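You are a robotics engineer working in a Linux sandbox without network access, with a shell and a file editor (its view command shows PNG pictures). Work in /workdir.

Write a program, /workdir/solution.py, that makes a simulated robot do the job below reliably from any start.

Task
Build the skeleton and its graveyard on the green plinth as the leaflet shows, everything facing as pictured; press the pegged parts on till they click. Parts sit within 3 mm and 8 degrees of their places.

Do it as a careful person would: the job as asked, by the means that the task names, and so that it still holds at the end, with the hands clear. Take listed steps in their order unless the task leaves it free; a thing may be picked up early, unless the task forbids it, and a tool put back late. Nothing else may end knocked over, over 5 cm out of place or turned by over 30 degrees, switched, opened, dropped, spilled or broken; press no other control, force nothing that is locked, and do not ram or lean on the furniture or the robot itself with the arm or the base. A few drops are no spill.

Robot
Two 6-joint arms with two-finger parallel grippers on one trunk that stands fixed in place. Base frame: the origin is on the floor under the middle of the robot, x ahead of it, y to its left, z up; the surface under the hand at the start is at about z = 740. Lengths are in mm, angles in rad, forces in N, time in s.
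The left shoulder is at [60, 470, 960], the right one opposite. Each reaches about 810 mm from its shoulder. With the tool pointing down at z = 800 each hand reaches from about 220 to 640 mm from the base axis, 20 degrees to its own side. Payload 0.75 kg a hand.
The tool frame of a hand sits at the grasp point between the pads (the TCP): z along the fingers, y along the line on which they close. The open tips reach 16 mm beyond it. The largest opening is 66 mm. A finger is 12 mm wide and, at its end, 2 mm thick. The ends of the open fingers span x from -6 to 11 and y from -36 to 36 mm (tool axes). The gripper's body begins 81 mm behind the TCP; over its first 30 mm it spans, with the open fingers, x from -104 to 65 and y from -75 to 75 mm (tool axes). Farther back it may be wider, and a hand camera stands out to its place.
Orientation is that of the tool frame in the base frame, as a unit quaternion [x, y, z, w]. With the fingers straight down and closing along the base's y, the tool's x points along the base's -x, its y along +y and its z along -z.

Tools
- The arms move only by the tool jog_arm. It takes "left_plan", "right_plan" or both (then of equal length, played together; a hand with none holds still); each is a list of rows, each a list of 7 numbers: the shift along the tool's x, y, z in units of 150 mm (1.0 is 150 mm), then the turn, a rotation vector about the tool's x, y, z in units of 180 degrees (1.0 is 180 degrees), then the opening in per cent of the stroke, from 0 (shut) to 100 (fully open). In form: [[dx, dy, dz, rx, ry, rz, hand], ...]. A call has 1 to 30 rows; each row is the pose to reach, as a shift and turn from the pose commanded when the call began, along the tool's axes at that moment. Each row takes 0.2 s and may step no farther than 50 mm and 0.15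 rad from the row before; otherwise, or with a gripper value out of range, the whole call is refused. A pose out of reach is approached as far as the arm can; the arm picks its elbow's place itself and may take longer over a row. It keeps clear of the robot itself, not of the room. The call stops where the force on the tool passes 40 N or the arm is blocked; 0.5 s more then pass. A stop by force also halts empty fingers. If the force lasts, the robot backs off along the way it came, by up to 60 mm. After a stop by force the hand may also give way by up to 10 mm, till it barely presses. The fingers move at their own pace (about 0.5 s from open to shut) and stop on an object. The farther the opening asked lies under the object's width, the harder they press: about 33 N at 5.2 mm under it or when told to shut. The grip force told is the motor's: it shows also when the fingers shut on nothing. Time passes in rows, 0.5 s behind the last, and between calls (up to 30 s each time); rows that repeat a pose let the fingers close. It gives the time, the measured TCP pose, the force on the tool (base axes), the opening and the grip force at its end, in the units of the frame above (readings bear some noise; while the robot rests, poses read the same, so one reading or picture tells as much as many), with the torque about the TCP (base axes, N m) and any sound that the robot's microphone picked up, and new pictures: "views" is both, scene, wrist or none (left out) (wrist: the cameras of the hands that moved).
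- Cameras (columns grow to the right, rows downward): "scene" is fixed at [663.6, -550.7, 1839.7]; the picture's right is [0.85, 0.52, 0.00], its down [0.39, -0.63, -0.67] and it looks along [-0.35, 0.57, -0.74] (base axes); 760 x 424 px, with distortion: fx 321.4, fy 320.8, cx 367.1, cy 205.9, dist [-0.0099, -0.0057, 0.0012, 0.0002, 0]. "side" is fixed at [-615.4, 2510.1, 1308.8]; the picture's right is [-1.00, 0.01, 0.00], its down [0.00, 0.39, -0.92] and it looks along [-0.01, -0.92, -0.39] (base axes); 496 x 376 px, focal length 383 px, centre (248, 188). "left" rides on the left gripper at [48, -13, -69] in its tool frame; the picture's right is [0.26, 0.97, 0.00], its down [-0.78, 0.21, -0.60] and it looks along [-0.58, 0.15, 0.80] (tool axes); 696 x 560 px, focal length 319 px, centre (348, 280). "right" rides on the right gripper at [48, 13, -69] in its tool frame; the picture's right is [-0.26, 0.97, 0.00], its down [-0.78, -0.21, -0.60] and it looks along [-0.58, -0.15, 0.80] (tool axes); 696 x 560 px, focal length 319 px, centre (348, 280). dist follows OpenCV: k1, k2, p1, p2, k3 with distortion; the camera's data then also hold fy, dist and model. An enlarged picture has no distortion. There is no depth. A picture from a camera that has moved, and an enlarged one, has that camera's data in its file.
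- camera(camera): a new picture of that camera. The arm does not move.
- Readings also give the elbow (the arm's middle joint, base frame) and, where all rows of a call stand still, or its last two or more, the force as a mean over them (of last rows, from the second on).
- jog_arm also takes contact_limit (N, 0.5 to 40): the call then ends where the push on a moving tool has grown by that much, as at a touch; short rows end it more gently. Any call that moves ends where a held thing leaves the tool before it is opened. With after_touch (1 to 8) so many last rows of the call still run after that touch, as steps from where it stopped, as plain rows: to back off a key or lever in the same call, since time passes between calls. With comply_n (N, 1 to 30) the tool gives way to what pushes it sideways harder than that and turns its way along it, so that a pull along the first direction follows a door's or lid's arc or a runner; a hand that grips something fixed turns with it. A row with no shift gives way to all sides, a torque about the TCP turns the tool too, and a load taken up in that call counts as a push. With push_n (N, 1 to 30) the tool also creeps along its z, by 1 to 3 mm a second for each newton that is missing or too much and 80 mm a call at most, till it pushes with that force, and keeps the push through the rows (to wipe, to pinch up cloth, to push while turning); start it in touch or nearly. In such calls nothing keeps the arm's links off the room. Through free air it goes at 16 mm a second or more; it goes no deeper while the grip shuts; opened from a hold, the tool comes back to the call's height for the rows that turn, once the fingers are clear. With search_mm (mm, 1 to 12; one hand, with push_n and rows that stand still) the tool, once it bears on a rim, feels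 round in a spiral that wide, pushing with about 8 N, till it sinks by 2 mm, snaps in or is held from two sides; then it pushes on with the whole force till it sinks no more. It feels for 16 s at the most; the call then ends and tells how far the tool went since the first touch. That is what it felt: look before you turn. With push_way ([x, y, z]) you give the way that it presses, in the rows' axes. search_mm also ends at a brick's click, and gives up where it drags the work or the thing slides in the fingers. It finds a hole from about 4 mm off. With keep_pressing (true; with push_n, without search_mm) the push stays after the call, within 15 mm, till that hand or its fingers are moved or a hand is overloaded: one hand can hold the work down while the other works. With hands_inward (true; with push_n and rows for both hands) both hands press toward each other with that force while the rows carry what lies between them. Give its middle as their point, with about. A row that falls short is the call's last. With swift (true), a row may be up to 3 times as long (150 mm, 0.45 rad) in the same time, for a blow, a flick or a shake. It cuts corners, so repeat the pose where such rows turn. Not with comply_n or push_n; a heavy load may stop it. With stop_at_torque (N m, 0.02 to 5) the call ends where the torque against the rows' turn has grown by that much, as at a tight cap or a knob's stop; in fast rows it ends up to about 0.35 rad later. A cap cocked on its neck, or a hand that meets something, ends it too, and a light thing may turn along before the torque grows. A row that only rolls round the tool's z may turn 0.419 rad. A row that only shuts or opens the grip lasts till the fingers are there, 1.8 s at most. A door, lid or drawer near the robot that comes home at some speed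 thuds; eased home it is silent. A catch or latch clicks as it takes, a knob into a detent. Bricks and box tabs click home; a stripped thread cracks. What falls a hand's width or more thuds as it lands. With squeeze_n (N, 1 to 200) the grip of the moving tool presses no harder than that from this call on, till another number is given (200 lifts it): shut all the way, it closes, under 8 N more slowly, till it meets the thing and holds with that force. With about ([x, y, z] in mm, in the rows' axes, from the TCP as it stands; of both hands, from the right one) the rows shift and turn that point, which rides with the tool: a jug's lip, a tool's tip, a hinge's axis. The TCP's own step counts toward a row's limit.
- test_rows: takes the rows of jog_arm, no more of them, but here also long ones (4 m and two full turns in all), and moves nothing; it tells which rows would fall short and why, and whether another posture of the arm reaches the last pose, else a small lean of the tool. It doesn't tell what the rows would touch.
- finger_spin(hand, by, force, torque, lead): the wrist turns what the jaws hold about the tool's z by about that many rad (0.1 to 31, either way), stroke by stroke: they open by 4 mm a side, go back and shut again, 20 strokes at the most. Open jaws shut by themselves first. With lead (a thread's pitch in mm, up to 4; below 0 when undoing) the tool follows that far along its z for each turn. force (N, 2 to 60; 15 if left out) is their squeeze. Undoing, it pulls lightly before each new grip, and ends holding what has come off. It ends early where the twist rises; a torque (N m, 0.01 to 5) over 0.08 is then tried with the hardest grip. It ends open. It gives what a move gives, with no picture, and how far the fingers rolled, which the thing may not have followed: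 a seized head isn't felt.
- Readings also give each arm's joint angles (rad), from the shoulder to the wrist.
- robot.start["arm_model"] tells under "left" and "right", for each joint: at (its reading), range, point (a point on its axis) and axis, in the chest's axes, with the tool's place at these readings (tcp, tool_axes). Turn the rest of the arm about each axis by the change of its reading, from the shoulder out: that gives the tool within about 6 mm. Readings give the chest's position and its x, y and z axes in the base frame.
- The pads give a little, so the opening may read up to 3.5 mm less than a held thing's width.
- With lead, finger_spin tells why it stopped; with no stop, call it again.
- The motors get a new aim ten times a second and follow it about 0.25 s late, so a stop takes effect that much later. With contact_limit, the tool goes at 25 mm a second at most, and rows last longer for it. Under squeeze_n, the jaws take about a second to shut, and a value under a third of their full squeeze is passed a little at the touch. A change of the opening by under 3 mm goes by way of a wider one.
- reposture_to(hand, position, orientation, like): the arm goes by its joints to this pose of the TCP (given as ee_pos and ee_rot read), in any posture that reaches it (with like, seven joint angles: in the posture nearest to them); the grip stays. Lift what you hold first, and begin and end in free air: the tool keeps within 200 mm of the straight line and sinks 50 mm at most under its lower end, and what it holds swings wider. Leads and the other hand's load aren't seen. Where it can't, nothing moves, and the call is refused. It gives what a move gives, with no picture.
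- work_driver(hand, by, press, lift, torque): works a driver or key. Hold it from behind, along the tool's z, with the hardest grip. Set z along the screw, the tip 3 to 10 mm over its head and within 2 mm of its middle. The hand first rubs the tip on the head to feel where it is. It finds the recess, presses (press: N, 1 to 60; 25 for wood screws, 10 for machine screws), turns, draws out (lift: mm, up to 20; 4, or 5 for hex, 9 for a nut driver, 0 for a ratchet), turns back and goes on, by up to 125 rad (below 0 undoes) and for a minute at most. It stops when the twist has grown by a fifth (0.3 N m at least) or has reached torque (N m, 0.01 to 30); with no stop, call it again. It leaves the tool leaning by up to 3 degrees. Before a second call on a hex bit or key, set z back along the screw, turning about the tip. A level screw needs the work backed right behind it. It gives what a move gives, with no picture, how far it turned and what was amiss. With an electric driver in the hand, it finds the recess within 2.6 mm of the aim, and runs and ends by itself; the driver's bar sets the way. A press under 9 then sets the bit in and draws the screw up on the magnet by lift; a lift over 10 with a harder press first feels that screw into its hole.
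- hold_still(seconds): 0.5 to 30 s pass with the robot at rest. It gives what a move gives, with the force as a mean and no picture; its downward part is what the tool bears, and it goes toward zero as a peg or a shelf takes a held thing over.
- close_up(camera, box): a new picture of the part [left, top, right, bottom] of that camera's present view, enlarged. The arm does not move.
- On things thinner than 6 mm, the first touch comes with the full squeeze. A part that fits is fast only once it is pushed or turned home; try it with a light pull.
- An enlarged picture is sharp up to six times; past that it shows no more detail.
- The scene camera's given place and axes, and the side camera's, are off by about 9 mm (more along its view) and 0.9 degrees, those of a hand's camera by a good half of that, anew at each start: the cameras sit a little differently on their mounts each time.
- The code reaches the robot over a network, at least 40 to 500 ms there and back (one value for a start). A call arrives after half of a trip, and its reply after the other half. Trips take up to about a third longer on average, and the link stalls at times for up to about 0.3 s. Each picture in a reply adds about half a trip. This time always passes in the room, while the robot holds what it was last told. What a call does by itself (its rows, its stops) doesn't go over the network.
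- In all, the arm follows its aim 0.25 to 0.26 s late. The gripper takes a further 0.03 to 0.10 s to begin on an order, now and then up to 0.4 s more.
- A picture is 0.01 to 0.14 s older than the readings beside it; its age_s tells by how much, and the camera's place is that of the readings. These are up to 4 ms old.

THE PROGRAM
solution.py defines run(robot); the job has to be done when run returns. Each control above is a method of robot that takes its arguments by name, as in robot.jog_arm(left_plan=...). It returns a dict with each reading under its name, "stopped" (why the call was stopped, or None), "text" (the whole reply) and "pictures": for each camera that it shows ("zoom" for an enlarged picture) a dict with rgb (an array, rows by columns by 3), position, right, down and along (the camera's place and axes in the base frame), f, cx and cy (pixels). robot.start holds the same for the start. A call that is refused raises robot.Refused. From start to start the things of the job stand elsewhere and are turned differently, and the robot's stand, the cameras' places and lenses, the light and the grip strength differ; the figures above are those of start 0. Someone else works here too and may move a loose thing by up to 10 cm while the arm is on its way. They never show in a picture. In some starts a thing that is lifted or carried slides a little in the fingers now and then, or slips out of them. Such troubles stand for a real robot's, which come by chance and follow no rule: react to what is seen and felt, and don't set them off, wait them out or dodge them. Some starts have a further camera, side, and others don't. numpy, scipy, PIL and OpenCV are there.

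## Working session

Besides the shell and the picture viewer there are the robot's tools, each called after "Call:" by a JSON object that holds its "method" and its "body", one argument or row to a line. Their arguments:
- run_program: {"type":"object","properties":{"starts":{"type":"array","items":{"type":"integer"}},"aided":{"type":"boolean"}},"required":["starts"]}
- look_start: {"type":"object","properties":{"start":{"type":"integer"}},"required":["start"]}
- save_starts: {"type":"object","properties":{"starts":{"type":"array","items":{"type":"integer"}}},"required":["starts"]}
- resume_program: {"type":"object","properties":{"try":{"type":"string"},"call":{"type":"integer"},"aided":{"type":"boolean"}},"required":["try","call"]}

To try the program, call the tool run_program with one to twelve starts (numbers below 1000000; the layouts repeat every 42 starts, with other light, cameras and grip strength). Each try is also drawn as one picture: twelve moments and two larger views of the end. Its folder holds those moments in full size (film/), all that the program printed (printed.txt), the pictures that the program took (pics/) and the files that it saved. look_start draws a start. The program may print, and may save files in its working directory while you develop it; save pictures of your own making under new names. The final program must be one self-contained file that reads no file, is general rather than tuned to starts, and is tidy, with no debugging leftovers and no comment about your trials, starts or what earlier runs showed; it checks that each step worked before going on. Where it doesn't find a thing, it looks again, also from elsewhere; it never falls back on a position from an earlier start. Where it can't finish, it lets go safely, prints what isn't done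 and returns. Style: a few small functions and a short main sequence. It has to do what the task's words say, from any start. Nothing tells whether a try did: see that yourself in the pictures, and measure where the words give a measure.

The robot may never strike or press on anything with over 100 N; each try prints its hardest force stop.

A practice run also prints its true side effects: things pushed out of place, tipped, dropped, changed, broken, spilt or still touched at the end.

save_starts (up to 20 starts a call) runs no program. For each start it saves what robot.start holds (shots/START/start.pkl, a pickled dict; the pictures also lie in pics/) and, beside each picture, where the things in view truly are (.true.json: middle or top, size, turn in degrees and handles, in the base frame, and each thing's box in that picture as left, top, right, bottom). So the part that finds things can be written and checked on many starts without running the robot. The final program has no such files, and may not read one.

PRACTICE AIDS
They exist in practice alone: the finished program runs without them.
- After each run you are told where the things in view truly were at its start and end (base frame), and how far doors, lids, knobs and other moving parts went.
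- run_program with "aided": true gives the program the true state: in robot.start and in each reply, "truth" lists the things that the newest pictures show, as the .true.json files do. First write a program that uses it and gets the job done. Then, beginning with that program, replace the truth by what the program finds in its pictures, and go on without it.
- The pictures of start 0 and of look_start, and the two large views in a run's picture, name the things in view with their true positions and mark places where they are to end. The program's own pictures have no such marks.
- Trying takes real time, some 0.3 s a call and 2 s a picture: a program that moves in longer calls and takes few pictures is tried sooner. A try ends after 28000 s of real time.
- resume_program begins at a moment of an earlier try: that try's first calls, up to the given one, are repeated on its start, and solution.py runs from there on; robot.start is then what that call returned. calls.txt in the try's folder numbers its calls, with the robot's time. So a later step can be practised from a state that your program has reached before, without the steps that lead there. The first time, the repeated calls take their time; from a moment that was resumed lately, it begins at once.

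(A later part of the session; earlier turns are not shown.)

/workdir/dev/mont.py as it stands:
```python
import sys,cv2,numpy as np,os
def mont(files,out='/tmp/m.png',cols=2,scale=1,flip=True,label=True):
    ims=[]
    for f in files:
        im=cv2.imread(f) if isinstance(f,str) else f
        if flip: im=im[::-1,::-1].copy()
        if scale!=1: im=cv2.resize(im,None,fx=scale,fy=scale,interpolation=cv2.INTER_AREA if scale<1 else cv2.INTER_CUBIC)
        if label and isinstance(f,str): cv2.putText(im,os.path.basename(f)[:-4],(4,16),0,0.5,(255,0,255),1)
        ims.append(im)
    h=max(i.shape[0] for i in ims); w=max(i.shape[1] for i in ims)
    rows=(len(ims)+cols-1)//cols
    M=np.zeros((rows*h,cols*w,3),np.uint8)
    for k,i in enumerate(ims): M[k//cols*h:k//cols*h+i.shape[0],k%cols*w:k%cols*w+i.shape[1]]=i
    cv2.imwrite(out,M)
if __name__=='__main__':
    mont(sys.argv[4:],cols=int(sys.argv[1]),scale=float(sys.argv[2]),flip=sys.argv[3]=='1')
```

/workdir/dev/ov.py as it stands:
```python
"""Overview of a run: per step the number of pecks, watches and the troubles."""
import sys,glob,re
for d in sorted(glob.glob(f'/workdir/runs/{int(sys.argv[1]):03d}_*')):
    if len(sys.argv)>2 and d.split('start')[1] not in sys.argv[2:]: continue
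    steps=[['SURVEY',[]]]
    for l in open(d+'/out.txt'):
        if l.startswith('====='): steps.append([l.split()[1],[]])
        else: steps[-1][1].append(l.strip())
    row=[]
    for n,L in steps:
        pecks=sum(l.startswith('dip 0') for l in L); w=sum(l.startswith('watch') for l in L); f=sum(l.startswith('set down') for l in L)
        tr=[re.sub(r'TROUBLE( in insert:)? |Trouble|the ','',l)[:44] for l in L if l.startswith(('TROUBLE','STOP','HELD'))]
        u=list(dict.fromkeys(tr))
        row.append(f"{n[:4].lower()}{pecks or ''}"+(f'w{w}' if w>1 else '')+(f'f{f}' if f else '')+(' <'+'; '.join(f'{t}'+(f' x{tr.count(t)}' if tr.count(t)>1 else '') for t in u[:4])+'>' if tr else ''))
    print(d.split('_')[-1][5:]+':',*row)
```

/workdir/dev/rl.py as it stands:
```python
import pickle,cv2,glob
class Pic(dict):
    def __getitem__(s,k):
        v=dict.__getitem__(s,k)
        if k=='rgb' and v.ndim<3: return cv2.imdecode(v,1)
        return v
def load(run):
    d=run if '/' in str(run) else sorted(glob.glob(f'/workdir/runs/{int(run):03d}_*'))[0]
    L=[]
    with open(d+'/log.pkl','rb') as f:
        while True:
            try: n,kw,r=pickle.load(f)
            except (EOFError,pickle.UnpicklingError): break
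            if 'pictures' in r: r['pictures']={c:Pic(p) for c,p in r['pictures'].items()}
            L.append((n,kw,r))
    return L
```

Call:
{"method": "run_program", "body": {
  "starts": [51,57,59,61,64,65,67,69,70,71,73,74],
  "aided": true
}}

```text
start 51: the program ran to its end; ended at 2137 s after 1148 calls; force stops 0; side effects: none; picture: runs/038_start51/film.png
truly, at the start (base frame, mm): graveyard plinth middle [443.0, -93.0, 771.0], turned -25.0 degrees; gravestone middle [486.0, -260.0, 776.0], turned -90.0 degrees; grave cross middle [486.0, -336.0, 779.0], turned -90.0 degrees; picket fence middle [431.0, -260.0, 766.0], turned -90.0 degrees; picket fence middle [431.0, -336.0, 766.0], turned -90.0 degrees; toy candle middle [388.0, -298.0, 770.0], turned -90.0 degrees; leg bone middle [464.0, 169.0, 767.0], turned 180.0 degrees; arm bone middle [465.0, 93.0, 768.0], turned 180.0 degrees; leg bone middle [464.0, 131.0, 767.0], turned -180.0 degrees; arm bone middle [465.0, 55.0, 768.0], turned 180.0 degrees; grinning pumpkin middle [592.0, -378.0, 755.0], turned 115.0 degrees; raven middle [551.0, -272.0, 757.0], turned -140.0 degrees; pelvis middle [374.0, 163.0, 753.0], turned -29.0 degrees; backbone middle [539.0, 96.0, 758.0], turned -35.0 degrees; ribcage middle [273.0, -7.0, 765.0], turned 56.0 degrees; grinning skull middle [371.0, 69.0, 773.0], turned 138.0 degrees
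truly, at the end (base frame, mm): graveyard plinth middle [301.0, 0.0, 771.0], turned -90.0 degrees; gravestone middle [343.0, 66.0, 777.0], turned -90.0 degrees; grave cross middle [343.0, -66.0, 780.0], turned -90.0 degrees; picket fence middle [248.0, 66.0, 767.0], turned 90.0 degrees; picket fence middle [249.0, -66.0, 767.0], turned -90.0 degrees; toy candle middle [295.0, -66.0, 771.0], turned -180.0 degrees; leg bone middle [279.0, -15.0, 781.0], turned 179.0 degrees; arm bone middle [301.0, -34.0, 869.0], turned -180.0 degrees; leg bone middle [279.0, 15.0, 781.0], turned 180.0 degrees; arm bone middle [301.0, 34.0, 869.0], turned -180.0 degrees; grinning pumpkin middle [294.0, 66.0, 768.0], turned -90.0 degrees; pelvis middle [327.0, 0.0, 807.0], turned -90.0 degrees; backbone middle [327.0, 0.0, 829.0], turned 180.0 degrees; ribcage middle [327.0, 0.0, 865.0], turned -90.0 degrees; grinning skull middle [327.0, 0.0, 917.0], turned -90.0 degrees; top hat middle [328.0, 0.0, 956.0], turned -163.0 degrees
left 0 real 3342

start 57: the program ran to its end; ended at 2005 s after 1015 calls; force stops 0; side effects: none; picture: runs/038_start57/film.png
truly, at the start (base frame, mm): graveyard plinth middle [397.0, -74.0, 771.0], turned -92.0 degrees; gravestone middle [486.0, -260.0, 776.0], turned -90.0 degrees; grave cross middle [486.0, -336.0, 779.0], turned -90.0 degrees; picket fence middle [431.0, -260.0, 766.0], turned -90.0 degrees; picket fence middle [431.0, -336.0, 766.0], turned -90.0 degrees; toy candle middle [388.0, -298.0, 770.0], turned -90.0 degrees; leg bone middle [464.0, 169.0, 767.0], turned 180.0 degrees; arm bone middle [465.0, 93.0, 768.0], turned 180.0 degrees; leg bone middle [464.0, 131.0, 767.0], turned 180.0 degrees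; arm bone middle [465.0, 55.0, 768.0], turned 180.0 degrees; grinning pumpkin middle [256.0, -49.0, 755.0], turned 104.0 degrees; raven middle [534.0, -73.0, 757.0], turned -116.0 degrees; pelvis middle [258.0, -121.0, 753.0], turned -115.0 degrees; backbone middle [608.0, 198.0, 758.0], turned -74.0 degrees; ribcage middle [272.0, 101.0, 765.0], turned 112.0 degrees; grinning skull middle [365.0, 192.0, 773.0], turned 152.0 degrees
truly, at the end (base frame, mm): graveyard plinth middle [299.0, -11.0, 771.0], turned -90.0 degrees; gravestone middle [342.0, 55.0, 777.0], turned -90.0 degrees; grave cross middle [341.0, -77.0, 780.0], turned -90.0 degrees; picket fence middle [248.0, 56.0, 767.0], turned 90.0 degrees; picket fence middle [247.0, -77.0, 767.0], turned -90.0 degrees; toy candle middle [293.0, -77.0, 771.0], turned 178.0 degrees; leg bone middle [277.0, -26.0, 781.0], turned 179.0 degrees; arm bone middle [465.0, 93.0, 768.0], turned 180.0 degrees; leg bone middle [278.0, 4.0, 781.0], turned 180.0 degrees; arm bone middle [465.0, 55.0, 768.0], turned 180.0 degrees; grinning pumpkin middle [293.0, 55.0, 768.0], turned -90.0 degrees; raven middle [342.0, 52.0, 822.0], turned -91.0 degrees; pelvis middle [325.0, -11.0, 807.0], turned 90.0 degrees; ribcage middle [325.0, -11.0, 865.0], turned 90.0 degrees; grinning skull middle [365.0, 192.0, 773.0], turned 152.0 degrees; top hat middle [511.0, -196.0, 753.0], turned 27.0 degrees
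FAILED Trouble('no hand can get at the arm')
left 4 real 2879

start 59: the program ran to its end; ended at 2482 s after 1143 calls; force stops 0; side effects: none; picture: runs/038_start59/film.png
truly, at the start (base frame, mm): graveyard plinth middle [404.0, -114.0, 771.0], turned 89.0 degrees; gravestone middle [486.0, -260.0, 776.0], turned -90.0 degrees; grave cross middle [486.0, -336.0, 779.0], turned -90.0 degrees; picket fence middle [431.0, -260.0, 766.0], turned -90.0 degrees; picket fence middle [431.0, -336.0, 766.0], turned -90.0 degrees; toy candle middle [388.0, -298.0, 770.0], turned -90.0 degrees; leg bone middle [464.0, 169.0, 767.0], turned 180.0 degrees; arm bone middle [465.0, 93.0, 768.0], turned 180.0 degrees; leg bone middle [464.0, 131.0, 767.0], turned 180.0 degrees; arm bone middle [465.0, 55.0, 768.0], turned 180.0 degrees; grinning pumpkin middle [547.0, -400.0, 755.0], turned 153.0 degrees; raven middle [218.0, -44.0, 757.0], turned -70.0 degrees; pelvis middle [233.0, 121.0, 753.0], turned -18.0 degrees; backbone middle [447.0, 234.0, 758.0], turned 10.0 degrees; ribcage middle [270.0, 192.0, 765.0], turned 31.0 degrees; grinning skull middle [377.0, 68.0, 773.0], turned -107.0 degrees
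truly, at the end (base frame, mm): graveyard plinth middle [308.0, 5.0, 771.0], turned -91.0 degrees; gravestone middle [351.0, 71.0, 777.0], turned -91.0 degrees; grave cross middle [349.0, -62.0, 780.0], turned -91.0 degrees; picket fence middle [257.0, 72.0, 767.0], turned 89.0 degrees; picket fence middle [255.0, -61.0, 767.0], turned -91.0 degrees; toy candle middle [301.0, -61.0, 771.0], turned 175.0 degrees; leg bone middle [286.0, -10.0, 781.0], turned 179.0 degrees; arm bone middle [308.0, -29.0, 869.0], turned 179.0 degrees; leg bone middle [287.0, 20.0, 781.0], turned 179.0 degrees; arm bone middle [309.0, 39.0, 869.0], turned 179.0 degrees; grinning pumpkin middle [303.0, 71.0, 768.0], turned -91.0 degrees; raven middle [351.0, 67.0, 822.0], turned -91.0 degrees; pelvis middle [334.0, 5.0, 807.0], turned -91.0 degrees; backbone middle [334.0, 5.0, 829.0], turned -91.0 degrees; ribcage middle [334.0, 4.0, 865.0], turned -91.0 degrees; grinning skull middle [335.0, 4.0, 917.0], turned -89.0 degrees
left 0 real 3665

start 61: the program ran to its end; ended at 2537 s after 1152 calls; force stops 0; side effects: none; picture: runs/038_start61/film.png
truly, at the start (base frame, mm): graveyard plinth middle [405.0, -118.0, 771.0], turned -81.0 degrees; gravestone middle [486.0, -260.0, 776.0], turned -90.0 degrees; grave cross middle [486.0, -336.0, 779.0], turned -90.0 degrees; picket fence middle [431.0, -260.0, 766.0], turned -90.0 degrees; picket fence middle [431.0, -336.0, 766.0], turned -90.0 degrees; toy candle middle [388.0, -298.0, 770.0], turned -90.0 degrees; leg bone middle [464.0, 169.0, 767.0], turned 180.0 degrees; arm bone middle [465.0, 93.0, 768.0], turned 180.0 degrees; leg bone middle [464.0, 131.0, 767.0], turned 180.0 degrees; arm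 bone middle [465.0, 55.0, 768.0], turned 180.0 degrees; grinning pumpkin middle [301.0, -413.0, 755.0], turned 108.0 degrees; pelvis middle [366.0, 31.0, 753.0], turned 73.0 degrees; backbone middle [409.0, 201.0, 758.0], turned 178.0 degrees; ribcage middle [267.0, 94.0, 765.0], turned -104.0 degrees; grinning skull middle [539.0, -105.0, 773.0], turned -37.0 degrees; top hat middle [237.0, -331.0, 753.0], turned 19.0 degrees
truly, at the end (base frame, mm): graveyard plinth middle [307.0, -10.0, 771.0], turned -91.0 degrees; gravestone middle [349.0, 55.0, 778.0], turned -91.0 degrees; grave cross middle [349.0, -77.0, 780.0], turned -91.0 degrees; picket fence middle [256.0, 57.0, 767.0], turned 89.0 degrees; picket fence middle [254.0, -76.0, 767.0], turned -91.0 degrees; leg bone middle [286.0, -25.0, 781.0], turned 179.0 degrees; arm bone middle [307.0, -44.0, 869.0], turned 179.0 degrees; leg bone middle [286.0, 5.0, 781.0], turned 179.0 degrees; arm bone middle [308.0, 23.0, 869.0], turned 179.0 degrees; grinning pumpkin middle [303.0, 56.0, 768.0], turned -92.0 degrees; raven middle [345.0, 52.0, 822.0], turned -94.0 degrees; pelvis middle [333.0, -11.0, 807.0], turned -91.0 degrees; ribcage middle [333.0, -11.0, 865.0], turned 89.0 degrees; grinning skull middle [334.0, -11.0, 917.0], turned -90.0 degrees; top hat middle [335.0, -11.0, 956.0], turned -72.0 degrees; spider leg middle [338.0, 310.0, 772.0], turned -90.0 degrees
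left 0 real 3741

start 64: the program ran to its end; ended at 2169 s after 1137 calls; force stops 0; side effects: none; picture: runs/038_start64/film.png
truly, at the start (base frame, mm): graveyard plinth middle [376.0, -114.0, 771.0], turned 103.0 degrees; gravestone middle [486.0, -260.0, 776.0], turned -90.0 degrees; grave cross middle [486.0, -336.0, 779.0], turned -90.0 degrees; picket fence middle [431.0, -260.0, 766.0], turned -90.0 degrees; picket fence middle [431.0, -336.0, 766.0], turned -90.0 degrees; toy candle middle [388.0, -298.0, 770.0], turned -90.0 degrees; leg bone middle [464.0, 169.0, 767.0], turned 180.0 degrees; arm bone middle [465.0, 93.0, 768.0], turned 180.0 degrees; leg bone middle [464.0, 131.0, 767.0], turned 180.0 degrees; arm bone middle [465.0, 55.0, 768.0], turned 180.0 degrees; grinning pumpkin middle [253.0, -238.0, 755.0], turned 151.0 degrees; raven middle [243.0, -98.0, 757.0], turned 175.0 degrees; pelvis middle [374.0, 57.0, 753.0], turned 1.0 degrees; backbone middle [491.0, -87.0, 758.0], turned -134.0 degrees; ribcage middle [273.0, 75.0, 765.0], turned -51.0 degrees; grinning skull middle [386.0, 160.0, 773.0], turned 167.0 degrees
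truly, at the end (base frame, mm): graveyard plinth middle [302.0, 3.0, 771.0], turned -90.0 degrees; gravestone middle [343.0, 70.0, 777.0], turned -90.0 degrees; grave cross middle [311.0, -118.0, 752.0], turned -16.0 degrees; picket fence middle [249.0, 69.0, 767.0], turned 90.0 degrees; picket fence middle [250.0, -63.0, 767.0], turned -90.0 degrees; toy candle middle [296.0, -63.0, 771.0], turned 177.0 degrees; leg bone middle [280.0, -13.0, 781.0], turned -178.0 degrees; arm bone middle [302.0, -31.0, 869.0], turned -179.0 degrees; leg bone middle [280.0, 18.0, 781.0], turned -180.0 degrees; arm bone middle [301.0, 37.0, 869.0], turned -179.0 degrees; raven middle [343.0, 66.0, 822.0], turned -90.0 degrees; pelvis middle [328.0, 3.0, 807.0], turned -90.0 degrees; backbone middle [328.0, 3.0, 829.0], turned -179.0 degrees; ribcage middle [328.0, 3.0, 865.0], turned -89.0 degrees; grinning skull middle [328.0, 3.0, 917.0], turned -90.0 degrees; top hat middle [329.0, 3.0, 956.0], turned 145.0 degrees
left 0 real 3340

start 65: the program ran to its end; ended at 2443 s after 1224 calls; force stops 0; side effects: none; picture: runs/038_start65/film.png
truly, at the start (base frame, mm): graveyard plinth middle [409.0, -81.0, 771.0], turned -85.0 degrees; gravestone middle [486.0, -260.0, 776.0], turned -90.0 degrees; grave cross middle [486.0, -336.0, 779.0], turned -90.0 degrees; picket fence middle [431.0, -260.0, 766.0], turned -90.0 degrees; picket fence middle [431.0, -336.0, 766.0], turned -90.0 degrees; toy candle middle [388.0, -298.0, 770.0], turned -90.0 degrees; leg bone middle [464.0, 169.0, 767.0], turned 180.0 degrees; arm bone middle [465.0, 93.0, 768.0], turned 180.0 degrees; leg bone middle [464.0, 131.0, 767.0], turned 180.0 degrees; arm bone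 middle [465.0, 55.0, 768.0], turned 180.0 degrees; grinning pumpkin middle [550.0, -344.0, 755.0], turned -180.0 degrees; raven middle [248.0, -333.0, 757.0], turned -50.0 degrees; pelvis middle [280.0, 113.0, 753.0], turned 77.0 degrees; backbone middle [270.0, 181.0, 758.0], turned -6.0 degrees; ribcage middle [375.0, 103.0, 765.0], turned -71.0 degrees; grinning skull middle [528.0, -125.0, 773.0], turned -24.0 degrees
truly, at the end (base frame, mm): graveyard plinth middle [294.0, 0.0, 771.0], turned -90.0 degrees; gravestone middle [335.0, 66.0, 777.0], turned -90.0 degrees; grave cross middle [336.0, -66.0, 780.0], turned -89.0 degrees; picket fence middle [241.0, 66.0, 767.0], turned 90.0 degrees; picket fence middle [242.0, -67.0, 767.0], turned -90.0 degrees; toy candle middle [288.0, -66.0, 771.0], turned -176.0 degrees; leg bone middle [272.0, -15.0, 781.0], turned -180.0 degrees; arm bone middle [294.0, -34.0, 869.0], turned -180.0 degrees; leg bone middle [272.0, 14.0, 781.0], turned -179.0 degrees; arm bone middle [294.0, 34.0, 869.0], turned -180.0 degrees; grinning pumpkin middle [287.0, 66.0, 768.0], turned -90.0 degrees; raven middle [335.0, 63.0, 822.0], turned -90.0 degrees; pelvis middle [320.0, 0.0, 807.0], turned -89.0 degrees; backbone middle [320.0, 0.0, 829.0], turned -90.0 degrees; ribcage middle [319.0, 0.0, 865.0], turned -90.0 degrees; grinning skull middle [320.0, 0.0, 917.0], turned -90.0 degrees
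left 0 real 3819

start 67: the program ran to its end; ended at 2265 s after 1227 calls; force stops 0; side effects: none; picture: runs/038_start67/film.png
truly, at the start (base frame, mm): graveyard plinth middle [380.0, -175.0, 771.0], turned -82.0 degrees; gravestone middle [486.0, -360.0, 776.0], turned -90.0 degrees; grave cross middle [486.0, -436.0, 779.0], turned -90.0 degrees; picket fence middle [431.0, -360.0, 766.0], turned -90.0 degrees; picket fence middle [431.0, -436.0, 766.0], turned -90.0 degrees; toy candle middle [388.0, -398.0, 770.0], turned -90.0 degrees; leg bone middle [464.0, 69.0, 767.0], turned 180.0 degrees; arm bone middle [465.0, -7.0, 768.0], turned 180.0 degrees; leg bone middle [464.0, 31.0, 767.0], turned 180.0 degrees; arm bone middle [465.0, -45.0, 768.0], turned 180.0 degrees; grinning pumpkin middle [301.0, -363.0, 755.0], turned -36.0 degrees; raven middle [237.0, -246.0, 757.0], turned -13.0 degrees; pelvis middle [377.0, 80.0, 753.0], turned -167.0 degrees; backbone middle [286.0, 169.0, 758.0], turned -57.0 degrees; ribcage middle [248.0, 34.0, 765.0], turned -80.0 degrees; grinning skull middle [375.0, -24.0, 773.0], turned -101.0 degrees
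truly, at the end (base frame, mm): graveyard plinth middle [303.0, -12.0, 771.0], turned -90.0 degrees; gravestone middle [346.0, 54.0, 777.0], turned -90.0 degrees; grave cross middle [345.0, -79.0, 780.0], turned -90.0 degrees; picket fence middle [251.0, 54.0, 767.0], turned 90.0 degrees; picket fence middle [250.0, -78.0, 767.0], turned -90.0 degrees; toy candle middle [297.0, -79.0, 771.0], turned -179.0 degrees; leg bone middle [281.0, -27.0, 781.0], turned 179.0 degrees; arm bone middle [302.0, -46.0, 869.0], turned 178.0 degrees; leg bone middle [281.0, 2.0, 781.0], turned 180.0 degrees; arm bone middle [304.0, 22.0, 869.0], turned 178.0 degrees; grinning pumpkin middle [297.0, 54.0, 768.0], turned -91.0 degrees; raven middle [346.0, 50.0, 822.0], turned -91.0 degrees; pelvis middle [329.0, -13.0, 807.0], turned 90.0 degrees; backbone middle [329.0, -13.0, 829.0], turned 179.0 degrees; ribcage middle [329.0, -13.0, 865.0], turned -92.0 degrees; grinning skull middle [329.0, -13.0, 917.0], turned -90.0 degrees
left 0 real 3490

start 69: the program ran to its end; ended at 2333 s after 1191 calls; force stops 0; side effects: none; picture: runs/038_start69/film.png
truly, at the start (base frame, mm): graveyard plinth middle [414.0, -112.0, 771.0], turned 172.0 degrees; gravestone middle [486.0, -260.0, 776.0], turned -90.0 degrees; grave cross middle [486.0, -336.0, 779.0], turned -90.0 degrees; picket fence middle [431.0, -260.0, 766.0], turned -90.0 degrees; picket fence middle [431.0, -336.0, 766.0], turned -90.0 degrees; toy candle middle [388.0, -298.0, 770.0], turned -90.0 degrees; leg bone middle [464.0, 169.0, 767.0], turned 180.0 degrees; arm bone middle [465.0, 93.0, 768.0], turned 180.0 degrees; leg bone middle [464.0, 131.0, 767.0], turned 180.0 degrees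; arm bone middle [465.0, 55.0, 768.0], turned 180.0 degrees; grinning pumpkin middle [250.0, -320.0, 755.0], turned -21.0 degrees; raven middle [337.0, -385.0, 757.0], turned -117.0 degrees; pelvis middle [378.0, 41.0, 753.0], turned -121.0 degrees; backbone middle [330.0, 176.0, 758.0], turned 116.0 degrees; ribcage middle [252.0, 31.0, 765.0], turned -10.0 degrees; grinning skull middle [516.0, 239.0, 773.0], turned 27.0 degrees
truly, at the end (base frame, mm): graveyard plinth middle [289.0, 2.0, 771.0], turned -91.0 degrees; gravestone middle [332.0, 67.0, 777.0], turned -91.0 degrees; grave cross middle [331.0, -65.0, 780.0], turned -91.0 degrees; picket fence middle [238.0, 69.0, 767.0], turned 89.0 degrees; picket fence middle [236.0, -64.0, 767.0], turned -91.0 degrees; toy candle middle [282.0, -64.0, 771.0], turned 179.0 degrees; leg bone middle [267.0, -13.0, 781.0], turned 179.0 degrees; arm bone middle [289.0, -33.0, 869.0], turned 180.0 degrees; leg bone middle [268.0, 17.0, 781.0], turned 179.0 degrees; arm bone middle [290.0, 36.0, 869.0], turned 180.0 degrees; grinning pumpkin middle [284.0, 68.0, 768.0], turned -91.0 degrees; raven middle [332.0, 64.0, 822.0], turned -91.0 degrees; pelvis middle [315.0, 1.0, 807.0], turned 89.0 degrees; backbone middle [315.0, 1.0, 829.0], turned -1.0 degrees; ribcage middle [315.0, 1.0, 865.0], turned -90.0 degrees; grinning skull middle [316.0, 1.0, 917.0], turned -91.0 degrees
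left 0 real 3811

start 70: the program ran to its end; ended at 2562 s after 1220 calls; force stops 0; side effects: none; picture: runs/038_start70/film.png
truly, at the start (base frame, mm): graveyard plinth middle [475.0, -214.0, 771.0], turned -85.0 degrees; gravestone middle [536.0, -360.0, 776.0], turned -90.0 degrees; grave cross middle [536.0, -436.0, 779.0], turned -90.0 degrees; picket fence middle [481.0, -360.0, 766.0], turned -90.0 degrees; picket fence middle [481.0, -436.0, 766.0], turned -90.0 degrees; toy candle middle [438.0, -398.0, 770.0], turned -90.0 degrees; leg bone middle [514.0, 69.0, 767.0], turned 180.0 degrees; arm bone middle [515.0, -7.0, 768.0], turned 180.0 degrees; leg bone middle [514.0, 31.0, 767.0], turned -180.0 degrees; arm bone middle [515.0, -45.0, 768.0], turned 180.0 degrees; grinning pumpkin middle [310.0, -317.0, 755.0], turned 127.0 degrees; raven middle [306.0, -234.0, 757.0], turned -128.0 degrees; pelvis middle [405.0, -2.0, 753.0], turned -28.0 degrees; ribcage middle [315.0, -21.0, 765.0], turned -26.0 degrees; grinning skull middle [357.0, -144.0, 773.0], turned 98.0 degrees; top hat middle [356.0, -408.0, 753.0], turned 7.0 degrees
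truly, at the end (base frame, mm): graveyard plinth middle [299.0, -4.0, 771.0], turned -91.0 degrees; gravestone middle [343.0, 61.0, 777.0], turned -91.0 degrees; grave cross middle [340.0, -71.0, 780.0], turned -91.0 degrees; toy candle middle [292.0, -70.0, 771.0], turned 179.0 degrees; leg bone middle [277.0, -19.0, 781.0], turned 179.0 degrees; arm bone middle [299.0, -39.0, 869.0], turned 179.0 degrees; leg bone middle [278.0, 10.0, 781.0], turned -178.0 degrees; arm bone middle [300.0, 30.0, 869.0], turned 179.0 degrees; grinning pumpkin middle [295.0, 62.0, 768.0], turned -92.0 degrees; raven middle [343.0, 58.0, 822.0], turned -92.0 degrees; pelvis middle [325.0, -5.0, 807.0], turned -91.0 degrees; backbone middle [325.0, -5.0, 829.0], turned 89.0 degrees; ribcage middle [325.0, -5.0, 865.0], turned -91.0 degrees; grinning skull middle [326.0, -5.0, 917.0], turned -89.0 degrees; top hat middle [327.0, -5.0, 956.0], turned -142.0 degrees; spider abdomen middle [296.0, 305.0, 761.0], turned -110.0 degrees
left 0 real 3834

start 71: the program ran to its end; ended at 2162 s after 1154 calls; force stops 0; side effects: none; picture: runs/038_start71/film.png
truly, at the start (base frame, mm): graveyard plinth middle [400.0, -126.0, 771.0], turned 179.0 degrees; gravestone middle [486.0, -260.0, 776.0], turned -90.0 degrees; grave cross middle [486.0, -336.0, 779.0], turned -90.0 degrees; picket fence middle [431.0, -260.0, 766.0], turned -90.0 degrees; picket fence middle [431.0, -336.0, 766.0], turned -90.0 degrees; toy candle middle [388.0, -298.0, 770.0], turned -90.0 degrees; leg bone middle [464.0, 169.0, 767.0], turned 180.0 degrees; arm bone middle [465.0, 93.0, 768.0], turned 180.0 degrees; leg bone middle [464.0, 131.0, 767.0], turned 180.0 degrees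; arm bone middle [465.0, 55.0, 768.0], turned 180.0 degrees; grinning pumpkin middle [279.0, -351.0, 755.0], turned 68.0 degrees; raven middle [334.0, 2.0, 757.0], turned 66.0 degrees; pelvis middle [535.0, 36.0, 753.0], turned -92.0 degrees; backbone middle [294.0, 197.0, 758.0], turned -107.0 degrees; ribcage middle [366.0, 115.0, 765.0], turned -170.0 degrees; grinning skull middle [398.0, 4.0, 773.0], turned 157.0 degrees
truly, at the end (base frame, mm): graveyard plinth middle [303.0, 0.0, 771.0], turned -90.0 degrees; gravestone middle [345.0, 66.0, 777.0], turned -90.0 degrees; grave cross middle [345.0, -66.0, 780.0], turned -90.0 degrees; picket fence middle [250.0, 66.0, 767.0], turned 90.0 degrees; picket fence middle [251.0, -66.0, 767.0], turned -89.0 degrees; toy candle middle [297.0, -66.0, 771.0], turned -177.0 degrees; leg bone middle [281.0, -15.0, 781.0], turned -180.0 degrees; arm bone middle [303.0, -34.0, 869.0], turned -180.0 degrees; leg bone middle [281.0, 14.0, 781.0], turned -179.0 degrees; arm bone middle [303.0, 34.0, 869.0], turned -180.0 degrees; grinning pumpkin middle [297.0, 66.0, 768.0], turned -90.0 degrees; raven middle [345.0, 63.0, 822.0], turned -90.0 degrees; pelvis middle [329.0, 0.0, 807.0], turned -90.0 degrees; backbone middle [329.0, 0.0, 829.0], turned 180.0 degrees; ribcage middle [329.0, 0.0, 865.0], turned 90.0 degrees; grinning skull middle [329.0, 0.0, 917.0], turned -89.0 degrees
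left 0 real 3418

start 73: the program ran to its end; ended at 3036 s after 1295 calls; force stops 0; side effects: none; picture: runs/038_start73/film.png
truly, at the start (base frame, mm): graveyard plinth middle [427.0, -159.0, 771.0], turned 178.0 degrees; gravestone middle [486.0, -360.0, 776.0], turned -90.0 degrees; grave cross middle [486.0, -436.0, 779.0], turned -90.0 degrees; picket fence middle [431.0, -360.0, 766.0], turned -90.0 degrees; picket fence middle [431.0, -436.0, 766.0], turned -90.0 degrees; toy candle middle [388.0, -398.0, 770.0], turned -90.0 degrees; leg bone middle [464.0, 69.0, 767.0], turned 180.0 degrees; arm bone middle [465.0, -7.0, 768.0], turned 180.0 degrees; leg bone middle [464.0, 31.0, 767.0], turned -180.0 degrees; arm bone middle [465.0, -45.0, 768.0], turned 180.0 degrees; grinning pumpkin middle [277.0, -382.0, 755.0], turned -30.0 degrees; raven middle [262.0, -283.0, 757.0], turned 7.0 degrees; pelvis middle [537.0, -44.0, 753.0], turned -68.0 degrees; backbone middle [389.0, 9.0, 758.0], turned -174.0 degrees; ribcage middle [339.0, 113.0, 765.0], turned -141.0 degrees; grinning skull middle [312.0, -31.0, 773.0], turned -174.0 degrees
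truly, at the end (base frame, mm): graveyard plinth middle [292.0, -15.0, 771.0], turned -91.0 degrees; gravestone middle [335.0, 51.0, 777.0], turned -91.0 degrees; grave cross middle [331.0, -82.0, 780.0], turned -91.0 degrees; picket fence middle [241.0, 52.0, 767.0], turned 89.0 degrees; picket fence middle [238.0, -80.0, 767.0], turned -91.0 degrees; toy candle middle [285.0, -81.0, 771.0], turned 179.0 degrees; leg bone middle [270.0, -29.0, 781.0], turned 178.0 degrees; arm bone middle [465.0, -7.0, 768.0], turned -180.0 degrees; leg bone middle [270.0, 1.0, 781.0], turned 179.0 degrees; arm bone middle [293.0, 20.0, 869.0], turned 179.0 degrees; grinning pumpkin middle [287.0, 51.0, 768.0], turned -91.0 degrees; raven middle [335.0, 48.0, 822.0], turned -92.0 degrees; pelvis middle [318.0, -15.0, 807.0], turned -91.0 degrees; backbone middle [318.0, -15.0, 829.0], turned 89.0 degrees; ribcage middle [318.0, -15.0, 865.0], turned 89.0 degrees; grinning skull middle [407.0, -208.0, 773.0], turned -90.0 degrees
FAILED KeyboardInterrupt('time')
left 3 real 4506

start 74: the program ran to its end; ended at 2139 s after 1191 calls; force stops 0; side effects: none; picture: runs/038_start74/film.png
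truly, at the start (base frame, mm): graveyard plinth middle [496.0, -141.0, 771.0], turned -22.0 degrees; gravestone middle [536.0, -310.0, 776.0], turned -90.0 degrees; grave cross middle [536.0, -386.0, 779.0], turned -90.0 degrees; picket fence middle [481.0, -310.0, 766.0], turned -90.0 degrees; picket fence middle [481.0, -386.0, 766.0], turned -90.0 degrees; toy candle middle [438.0, -348.0, 770.0], turned -90.0 degrees; leg bone middle [514.0, 119.0, 767.0], turned 180.0 degrees; arm bone middle [515.0, 43.0, 768.0], turned 180.0 degrees; leg bone middle [514.0, 81.0, 767.0], turned 180.0 degrees; arm bone middle [515.0, 5.0, 768.0], turned 180.0 degrees; grinning pumpkin middle [294.0, -432.0, 755.0], turned -36.0 degrees; raven middle [312.0, -283.0, 757.0], turned 17.0 degrees; pelvis middle [312.0, -106.0, 753.0], turned -110.0 degrees; backbone middle [484.0, 165.0, 758.0], turned 127.0 degrees; ribcage middle [307.0, 96.0, 765.0], turned -82.0 degrees; grinning skull middle [426.0, 104.0, 773.0], turned 58.0 degrees
truly, at the end (base frame, mm): graveyard plinth middle [298.0, -6.0, 771.0], turned -88.0 degrees; gravestone middle [338.0, 62.0, 777.0], turned -88.0 degrees; grave cross middle [343.0, -70.0, 780.0], turned -88.0 degrees; picket fence middle [244.0, 59.0, 767.0], turned 92.0 degrees; picket fence middle [248.0, -74.0, 767.0], turned -88.0 degrees; toy candle middle [294.0, -72.0, 771.0], turned -178.0 degrees; leg bone middle [276.0, -21.0, 781.0], turned -179.0 degrees; arm bone middle [299.0, -40.0, 869.0], turned -178.0 degrees; leg bone middle [276.0, 9.0, 781.0], turned -178.0 degrees; arm bone middle [297.0, 29.0, 869.0], turned -178.0 degrees; raven middle [338.0, 59.0, 822.0], turned -88.0 degrees; pelvis middle [324.0, -5.0, 807.0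], turned 92.0 degrees; backbone middle [324.0, -5.0, 829.0], turned 2.0 degrees; ribcage middle [324.0, -5.0, 865.0], turned -88.0 degrees; grinning skull middle [325.0, -5.0, 917.0], turned -89.0 degrees; top hat middle [326.0, -5.0, 956.0], turned 109.0 degrees
left 0 real 3296
```

```bash
cd /workdir; python dev/ov.py 38
```

```text
51: survf3 fenc2 fenc2 cros1 grav1 cand1 pump1f1 rave1 pelv1 leg1 leg1 back1 ribc1 arm1 arm1 skul1 hat1
57: survf4 fenc3 fenc2 cros1 grav1 cand1 pump2 rave1 pelv1 leg1 leg1 back1f1 ribc1 arm <Lost(arm); ('no hand can get at arm') x15>
59: survf3 fenc1 fenc2 cros2 grav1 cand1 pump1f1 rave1f1 pelv1 leg1 leg1 back1 ribc1 arm1 arm2 skul1 hat1
61: survf3 fenc2 fenc2 cros1 grav1 cand1 pump1 rave1f1 pelv1 leg1 leg1 back1 ribc1 arm1 arm3 skul1 hat1 <STOP None [ 0.8 -1.1  2.3 -0.2  0.5 -0.4] [0; ('arm could not get there')>
64: survf4 fenc1 fenc1 cros1 grav1 cand1 pump1f1 rave1 pelv1 leg1 leg1 back1 <backbone and its seat cannot be made out> ribc1 arm1 arm1 skul1 hat1
65: survf4 fenc1 fenc2 cros1 grav1 cand1 pump1f1 rave1 pelv1 leg1 leg2 back1 ribc1 arm1 arm1 skul6w2 hat1
67: survf4 fenc2 fenc4 cros1 grav1 cand1 pump1 rave1f1 pelv1 leg1 leg1 back1 ribc1 arm2 arm1 skul1 hat1
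69: survf3 <Lost(pelvis)> fenc2 fenc2 cros1 grav1 cand1 pump1 rave1f1 pelv1 leg1 leg1 back1 ribc1 arm1 arm1 skul1 hat1
70: survf4 <Lost(plinth)> fenc1 fenc1 cros1 grav3 cand1 pump2 rave2 pelv1 leg2 leg1 back1 ribc1 arm1 arm1 skul2 hat1
71: survf4 fenc1 fenc1 cros1 grav2 cand1 pump2 rave1 pelv1f1 <('pelvis stands otherwise than was thought')> leg1 leg1 back1 ribc1 arm1 arm1 skul1 hat1 <hat and its seat cannot be made out>
73: survf5 <Lost(skull)> fenc1 fenc2 cros1 grav1 cand1 pump1 rave1 pelv1f1 leg1 leg1 back1 ribc1 arm1 armf1 <Lost(arm) x5>
74: survf3 fenc2 fenc1 cros1 grav1 cand1 pump1f1 rave1 <raven and its seat cannot be made out> pelv1 leg1 leg1 back1 ribc1 arm1 arm1 skul1 hat1f1
```

```bash
cd /workdir; awk '/===== ARM/{p=1} p' runs/038_start57/out.txt | cut -c1-200 | head -40; echo ------; awk '/===== ARM/{c++} c>=2' runs/038_start73/out.txt | cut -c1-200 | grep -v "^  sight " | head -60; cat dev/fits.py
```

```text
===== ARM call 959 real 2628
  plan arm left cost 4.69 lean 9.0 5.0 w 8 from [492.4  56.2] goal [ 326.7   23.2  881.    -0.    -0.  -179.9]
  locate rack 0.63 8.6 [-0.2 -7.1  0.  -0.1 -0.1  0. ]
  sighted arm 0.2 [-1.2 -4.4  0.1  0.  -0.1  1.3]
TROUBLE Lost(arm)
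  sight [609.1  14.6] 0.46 7.73 48.05 [ 0.  1. -0.]
  sight [ 549.6 -377.5] 0.43 3.32 16.79 [ 0.2 -0.  -1. ]
  sight [605.6 282. ] 0.3 7.85 1.5 [-0.  1. -0.]
  sight [378.9 282.2] 0.37 7.22 18.24 [-0.   1.  -0.1]
  sight [411.5 282.5] 0.36 6.07 13.53 [-0.7  0.   0.7]
  sight [ 617.8 -295.4] 0.39 6.38 21.56 [-0.7  0.   0.7]
  sight [ 588.9 -296.2] 0.36 7.61 16.74 [-0. -1. -0.]
found again arm None [600.   21.2 744. ] [-0.  1. -0.]
TROUBLE Trouble('no hand can get at the arm')
TROUBLE Trouble('no hand can get at the arm')
TROUBLE Trouble('no hand can get at the arm')
TROUBLE Trouble('no hand can get at the arm')
TROUBLE Trouble('no hand can get at the arm')
TROUBLE Trouble('no hand can get at the arm')
TROUBLE Trouble('no hand can get at the arm')
TROUBLE Trouble('no hand can get at the arm')
TROUBLE Trouble('no hand can get at the arm')
TROUBLE Trouble('no hand can get at the arm')
TROUBLE Trouble('no hand can get at the arm')
TROUBLE Trouble('no hand can get at the arm')
TROUBLE Trouble('no hand can get at the arm')
TROUBLE Trouble('no hand can get at the arm')
TROUBLE Trouble('no hand can get at the arm')
Traceback (most recent call last):
  File "solution.py", line 2027, in run
    build(table, todo)
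    ~~~~~^^^^^^^^^^^^^
  File "solution.py", line 1943, in build
    insist(table, add_part, part, table.named(base)[0], seat)
    ~~~~~~^^^^^^^^^^^^^^^^^^^^^^^^^^^^^^^^^^^^^^^^^^^^^^^^^^^
  File "solution.py", line 1889, in insist
    raise trouble or Trouble('the tries ran out')
  File "solution.py", line 1883, in insist
    if step(table, *details):
       ~~~~^^^^^^^^^^^^^^^^^
------
===== ARM call 991 real 3058
  plan arm right cost 8.32 lean 19.0 15.0 w 8 from [487.2  -8.9] goal [ 327.2  -49.8  881.    -0.    -0.  -180. ]
  locate rack 0.77 5.7 [-0.1 -0.1 -0.3 -0.3  0.1  0. ]
  sighted arm 0.5 [-0.5  0.   0.9  0.5 -0.2 -0.3]
  sighted arm 0.51 [ 0.1  0.   0.6  0.2 -0.  -0.1]
  width 0.0 8 [-6.8  0.   6.3]
TROUBLE Lost(arm)
found again arm None [ 651.6 -280.6  744. ] [ 0. -1.  0.]
  plan arm right cost 63.62 lean 30.0 30.0 w 7 from [ 624.8 -272.9] goal [ 486.3 -114.8  744.    71.4  -65.9  -65.9]
  locate arm 0.29 7.13 [ 4.5 -0.1  9.6 -1.1 94.4  0.7]
TROUBLE Lost(arm)
found again arm None [ 658.8 -281.9  744. ] [ 0.  1. -0.]
  plan arm right cost 63.09 lean 35.0 35.0 w 6.3 from [ 682.1 -297.2] goal [ 505.5 -214.5  744.   -48.2  -95.    95. ]
  locate arm 0.41 6.59 [  5.6   0.  -52.7  -0.2 -65.2   0.7]
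TROUBLE Lost(arm)
found again arm None [ 659.5 -279.9  744. ] [-0. -1.  0.]
  plan skull right cost 0.68 lean 0.0 0.0 w 39 from [ 478.4 -281.2] goal [ 406.4 -209.2  740.    -0.    -0.   -90. ]
  locate skull 0.69 5.37 [-1.7  2.1  3.1 -0.3 -0.2 -0.4]
  sighted skull 0.63 [-0.  -0.9  3.  -0.3 -0.2 -0. ]
  sighted skull 0.61 [ 0.  -0.8  2.3  0.1 -0.1 -0. ]
  width 38.4 39 [ 0.   0.  -0.3]
  set down [ 1.   0.2  0.2  0.   0.  -0.2]
  plan arm right cost 67.74 lean 40.0 40.0 w 7 from [ 632.2 -274.2] goal [ 307.1 -339.9  744.     9.4 -122.7 -122.7]
  locate arm 0.37 5.54 [ 1.3  1.  12.4 -1.8 83.1  3.6]
TROUBLE Lost(arm)
found again arm None [ 627.4 -283.9  744. ] [ 0.  1. -0.]
  handover arm right 33.62 3.89 w 7 angle 126.88 at [ 440.    0. 1030.]
  locate arm 0.41 6.28 [17.4  0.1 26.5  1.7  4.9 -1.9]
TROUBLE Lost(arm)
Traceback (most recent call last):
  File "solution.py", line 2027, in run
    build(table, todo)
    ~~~~~^^^^^^^^^^^^^
  File "solution.py", line 1943, in build
    insist(table, add_part, part, table.named(base)[0], seat)
    ~~~~~~^^^^^^^^^^^^^^^^^^^^^^^^^^^^^^^^^^^^^^^^^^^^^^^^^^^
  File "solution.py", line 1881, in insist
    recover(table)
    ~~~~~~~^^^^^^^
  File "solution.py", line 1871, in recover
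    find_again(table, thing)
    ~~~~~~~~~~^^^^^^^^^^^^^^
  File "solution.py", line 1366, in find_again
    for arm, view in tour(table, near[:2], roll):
                     ~~~~^^^^^^^^^^^^^^^^^^^^^^^
  File "solution.py", line 1254, in tour
    table.park(arm.other)
    ~~~~~~~~~~^^^^^^^^^^^
  File "solution.py", line 1199, in park
    arm.travel(arm.home)
    ~~~~~~~~~~^^^^^^^^^^
  File "solution.py", line 851, in travel
    path = self.way(T)
  File "solution.py", line 845, in way
    return next((route for route in islice(self.routes(T), 0, 5, 2) if self.allows(route + [end])), None)
  File "solution.py", line 845, in <genexpr>
    return next((route for route in islice(self.routes(T), 0, 5, 2) if self.allows(route + [end])), None)
                                                                       ~~~~~~~~~~~^^^^^^^^^^^^^^^
  File "solution.py", line 746, in allows
    text = self.robot.test_rows(**self.rows([path[i] + SAG for i in some]))['text']
from lib import *
def measures(run):
    """All hand pictures of a run, with the notes made after each and the label of the step."""
    Lg=load(run); cal=Calibration()
    base=Lg[0][2]
    if 'left' not in base['pictures']: base['pictures']={s:[r['pictures'][s] for n,kw,r in Lg if n=='camera' and kw['camera']==s][0] for s in('left','right')}
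    arms={s:Arm(Dummy(base),s,type("T",(),dict(calibration=cal))) for s in('left','right')}
    out=[]; step='survey'
    class Lazy:
        def __getattr__(s,k):
            if '_v' not in s.__dict__:
                a=s.arm; a.width=s.width; s.__dict__['_v']=a.view(s.pic)
            return getattr(s.__dict__['_v'],k)
    for n,kw,r in Lg:
        if n=='note':
            if kw['what']=='cal': cal.x,cal.P=kw['x'],kw['P']
            if kw['what']=='state':
                step=kw['label']
                for a,s in zip(arms.values(),kw['state'][2]): a.nominal=s[-1]
            if out and kw['what']!='state': out[-1-kw.get('back',0)].notes.append(kw)
        elif 'left_ee_pos' in r:
            for a in arms.values(): a.read(r)
        if n in('camera','close_up') and kw['camera'] in arms:
            a=arms[kw['camera']]; v=Lazy(); v.arm=a; v.pic=r['pictures'].get('zoom') or r['pictures'][kw['camera']]; v.notes=[]; v.side=a.side; v.q0=a.q; v.width=a.width; v.step=step; v.truth=r.get('truth'); out.append(v)
    return out
def shown(v,lines=True,k=.5,gamma=.8,label=' '):
    im=cv2.resize(bgr(v,gamma,' '),None,fx=k,fy=k,interpolation=cv2.INTER_AREA)
    F=[n for n in v.notes if n['what'] in('fit','placed')]
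    if lines:
        for n,c in zip(F,((0,255,255),(255,0,255))): draw(im,v,SHAPES[n['name']],n['T'],c,k,others=[Thing(SHAPES[m['name']],m['T']) for m in F if m is not n])
    im=im[::-1,::-1].copy(); cv2.putText(im,label,(4,14),0,.45,(0,255,0),1)
    return im
if __name__=='__main__':
    # fits.py 033_start2 gravestone [indices]
    ims=[]
    for a in sys.argv[1:]:
        run,step,*idx=a.split(':')
        V=[v for v in measures('/workdir/runs/'+run.replace('_','_start')) if v.step==step]
        if not idx: print(a,[f"{i}{v.side[0]}"+''.join(n['name'][:2] for n in v.notes if 'name' in n) for i,v in enumerate(V)][:60]); continue
        ims+=[shown(V[int(i.strip('r'))],'r' not in i,label=f'{run} {step} {i}') for i in idx[0].split(',')]
    if ims: mont(ims,cols=4,flip=False)
```

View /workdir/runs/038_start64/film.png

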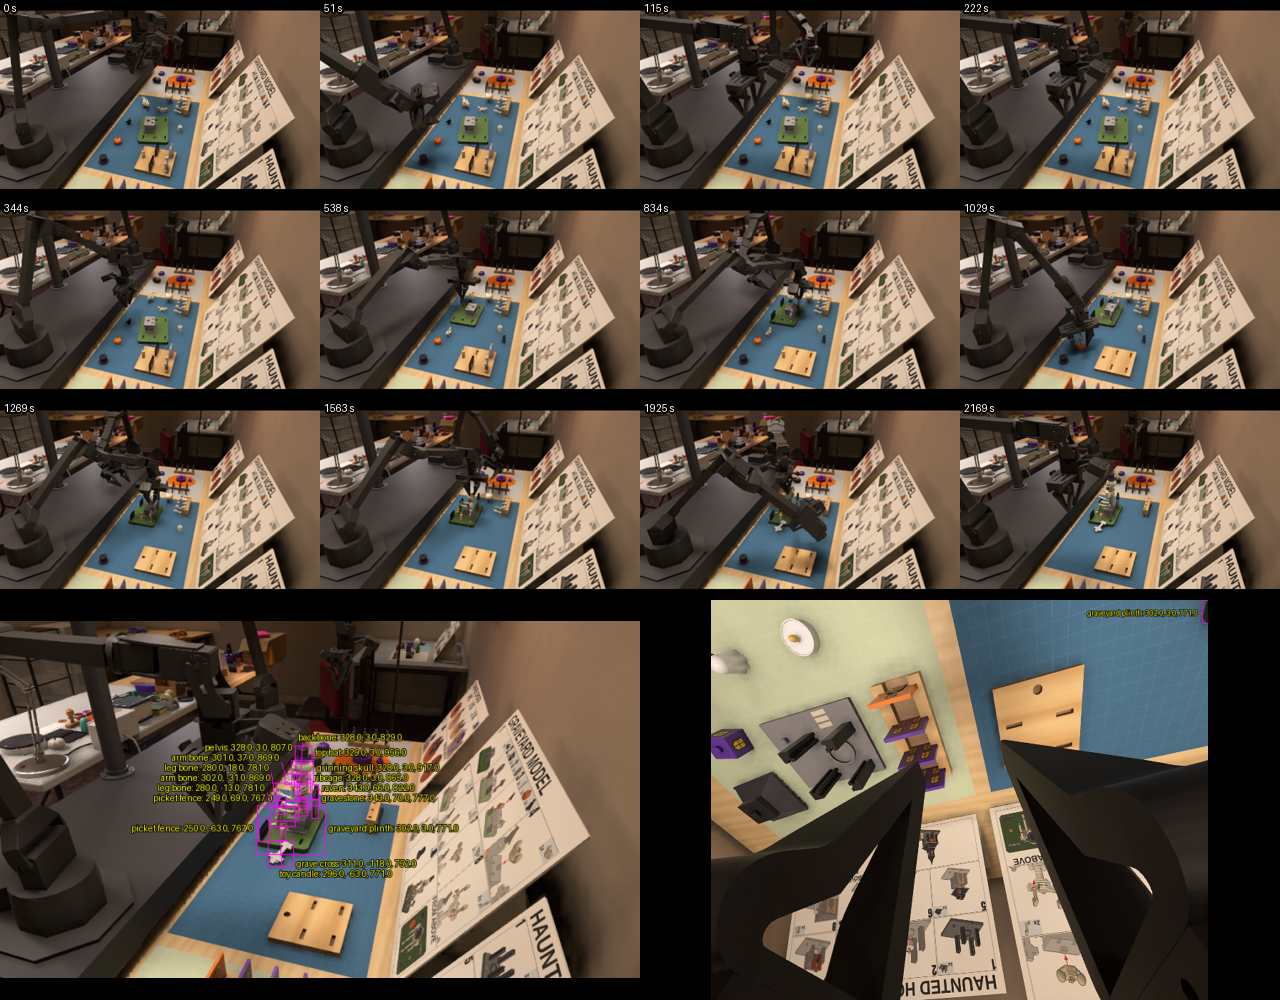

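```bash
cd /workdir/dev; export OMP_NUM_THREADS=1; cat > tr.py <<'E'
from lib import *
# tr.py RUN_START name [from to]: true places of a thing through a run, whenever they change
run,name=sys.argv[1:3]; L=load('/workdir/runs/'+run.replace('_','_start')); last={}; n=0; step='survey'
for k,kw,r in L:
    if k=='note':
        if kw['what']=='state': step=kw['label']
        continue
    n+=k!='start'
    t=r.get('truth'); t=(t['things'] if isinstance(t,dict) else t) or []
    now=[(tuple(x['centre']),x.get('yaw'),x.get('tilt')) for x in t if name in x['name']]
    for c in now:
        if not any(norm(np.subtract(c[0],o[0]))<1.6 and abs(c[1]-o[1])<3 for o in last): print(n,step,k,kw.get('camera',''),c); last[c]=1
E
python tr.py 038_64 cross; grep -n "=====" ../runs/038_start64/out.txt; grep -n "heard" ../runs/038_start64/out.txt | cut -c1-200
```

```text
0 survey start  ((486.0, -336.0, 779.0), -90.0, 0)
364 cross jog_arm  ((485.0, -336.0, 795.0), -90.0, 0)
366 cross jog_arm  ((349.0, -64.0, 823.0), -90.0, 1)
368 cross jog_arm  ((348.0, -66.0, 806.0), -90.0, 0)
369 cross jog_arm  ((350.0, -64.0, 806.0), -90.0, 1)
377 cross jog_arm  ((351.0, -65.0, 793.0), -90.0, 0)
382 cross jog_arm  ((351.0, -63.0, 794.0), -90.0, 0)
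383 cross jog_arm  ((349.0, -65.0, 787.0), -90.0, 1)
386 cross jog_arm  ((349.0, -65.0, 780.0), -90.0, 1)
570 pumpkin jog_arm  ((349.0, -67.0, 780.0), -90.0, 0)
681 pelvis jog_arm  ((347.0, -69.0, 780.0), -90.0, 0)
749 leg jog_arm  ((347.0, -67.0, 780.0), -91.0, 0)
863 backbone jog_arm  ((347.0, -74.0, 791.0), -91.0, 2)
864 backbone jog_arm  ((347.0, -75.0, 794.0), -91.0, 2)
865 backbone jog_arm  ((346.0, -71.0, 797.0), -91.0, 2)
868 backbone jog_arm  ((311.0, -114.0, 754.0), -17.0, 106)
914 ribcage jog_arm  ((311.0, -116.0, 754.0), -17.0, 106)
1073 skull jog_arm  ((310.0, -118.0, 752.0), -16.0, 103)
86:===== FENCE call 245 real 978
106:===== FENCE call 296 real 1079
127:===== CROSS call 346 real 1155
146:===== GRAVESTONE call 394 real 1230
166:===== CANDLE call 457 real 1332
185:===== PUMPKIN call 509 real 1421
212:===== RAVEN call 592 real 1595
232:===== PELVIS call 648 real 1709
253:===== LEG call 702 real 1852
273:===== LEG call 756 real 1992
293:===== BACKBONE call 809 real 2125
319:===== RIBCAGE call 871 real 2292
342:===== ARM call 923 real 2454
362:===== ARM call 974 real 2645
385:===== SKULL call 1033 real 2863
408:===== HAT call 1079 real 3084
207:      | heard: snap
226:      | heard: snap
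248:      | heard: snap
312:      | heard: snap
336:      | heard: snap
403:      | heard: snap
422:      | heard: snap
```

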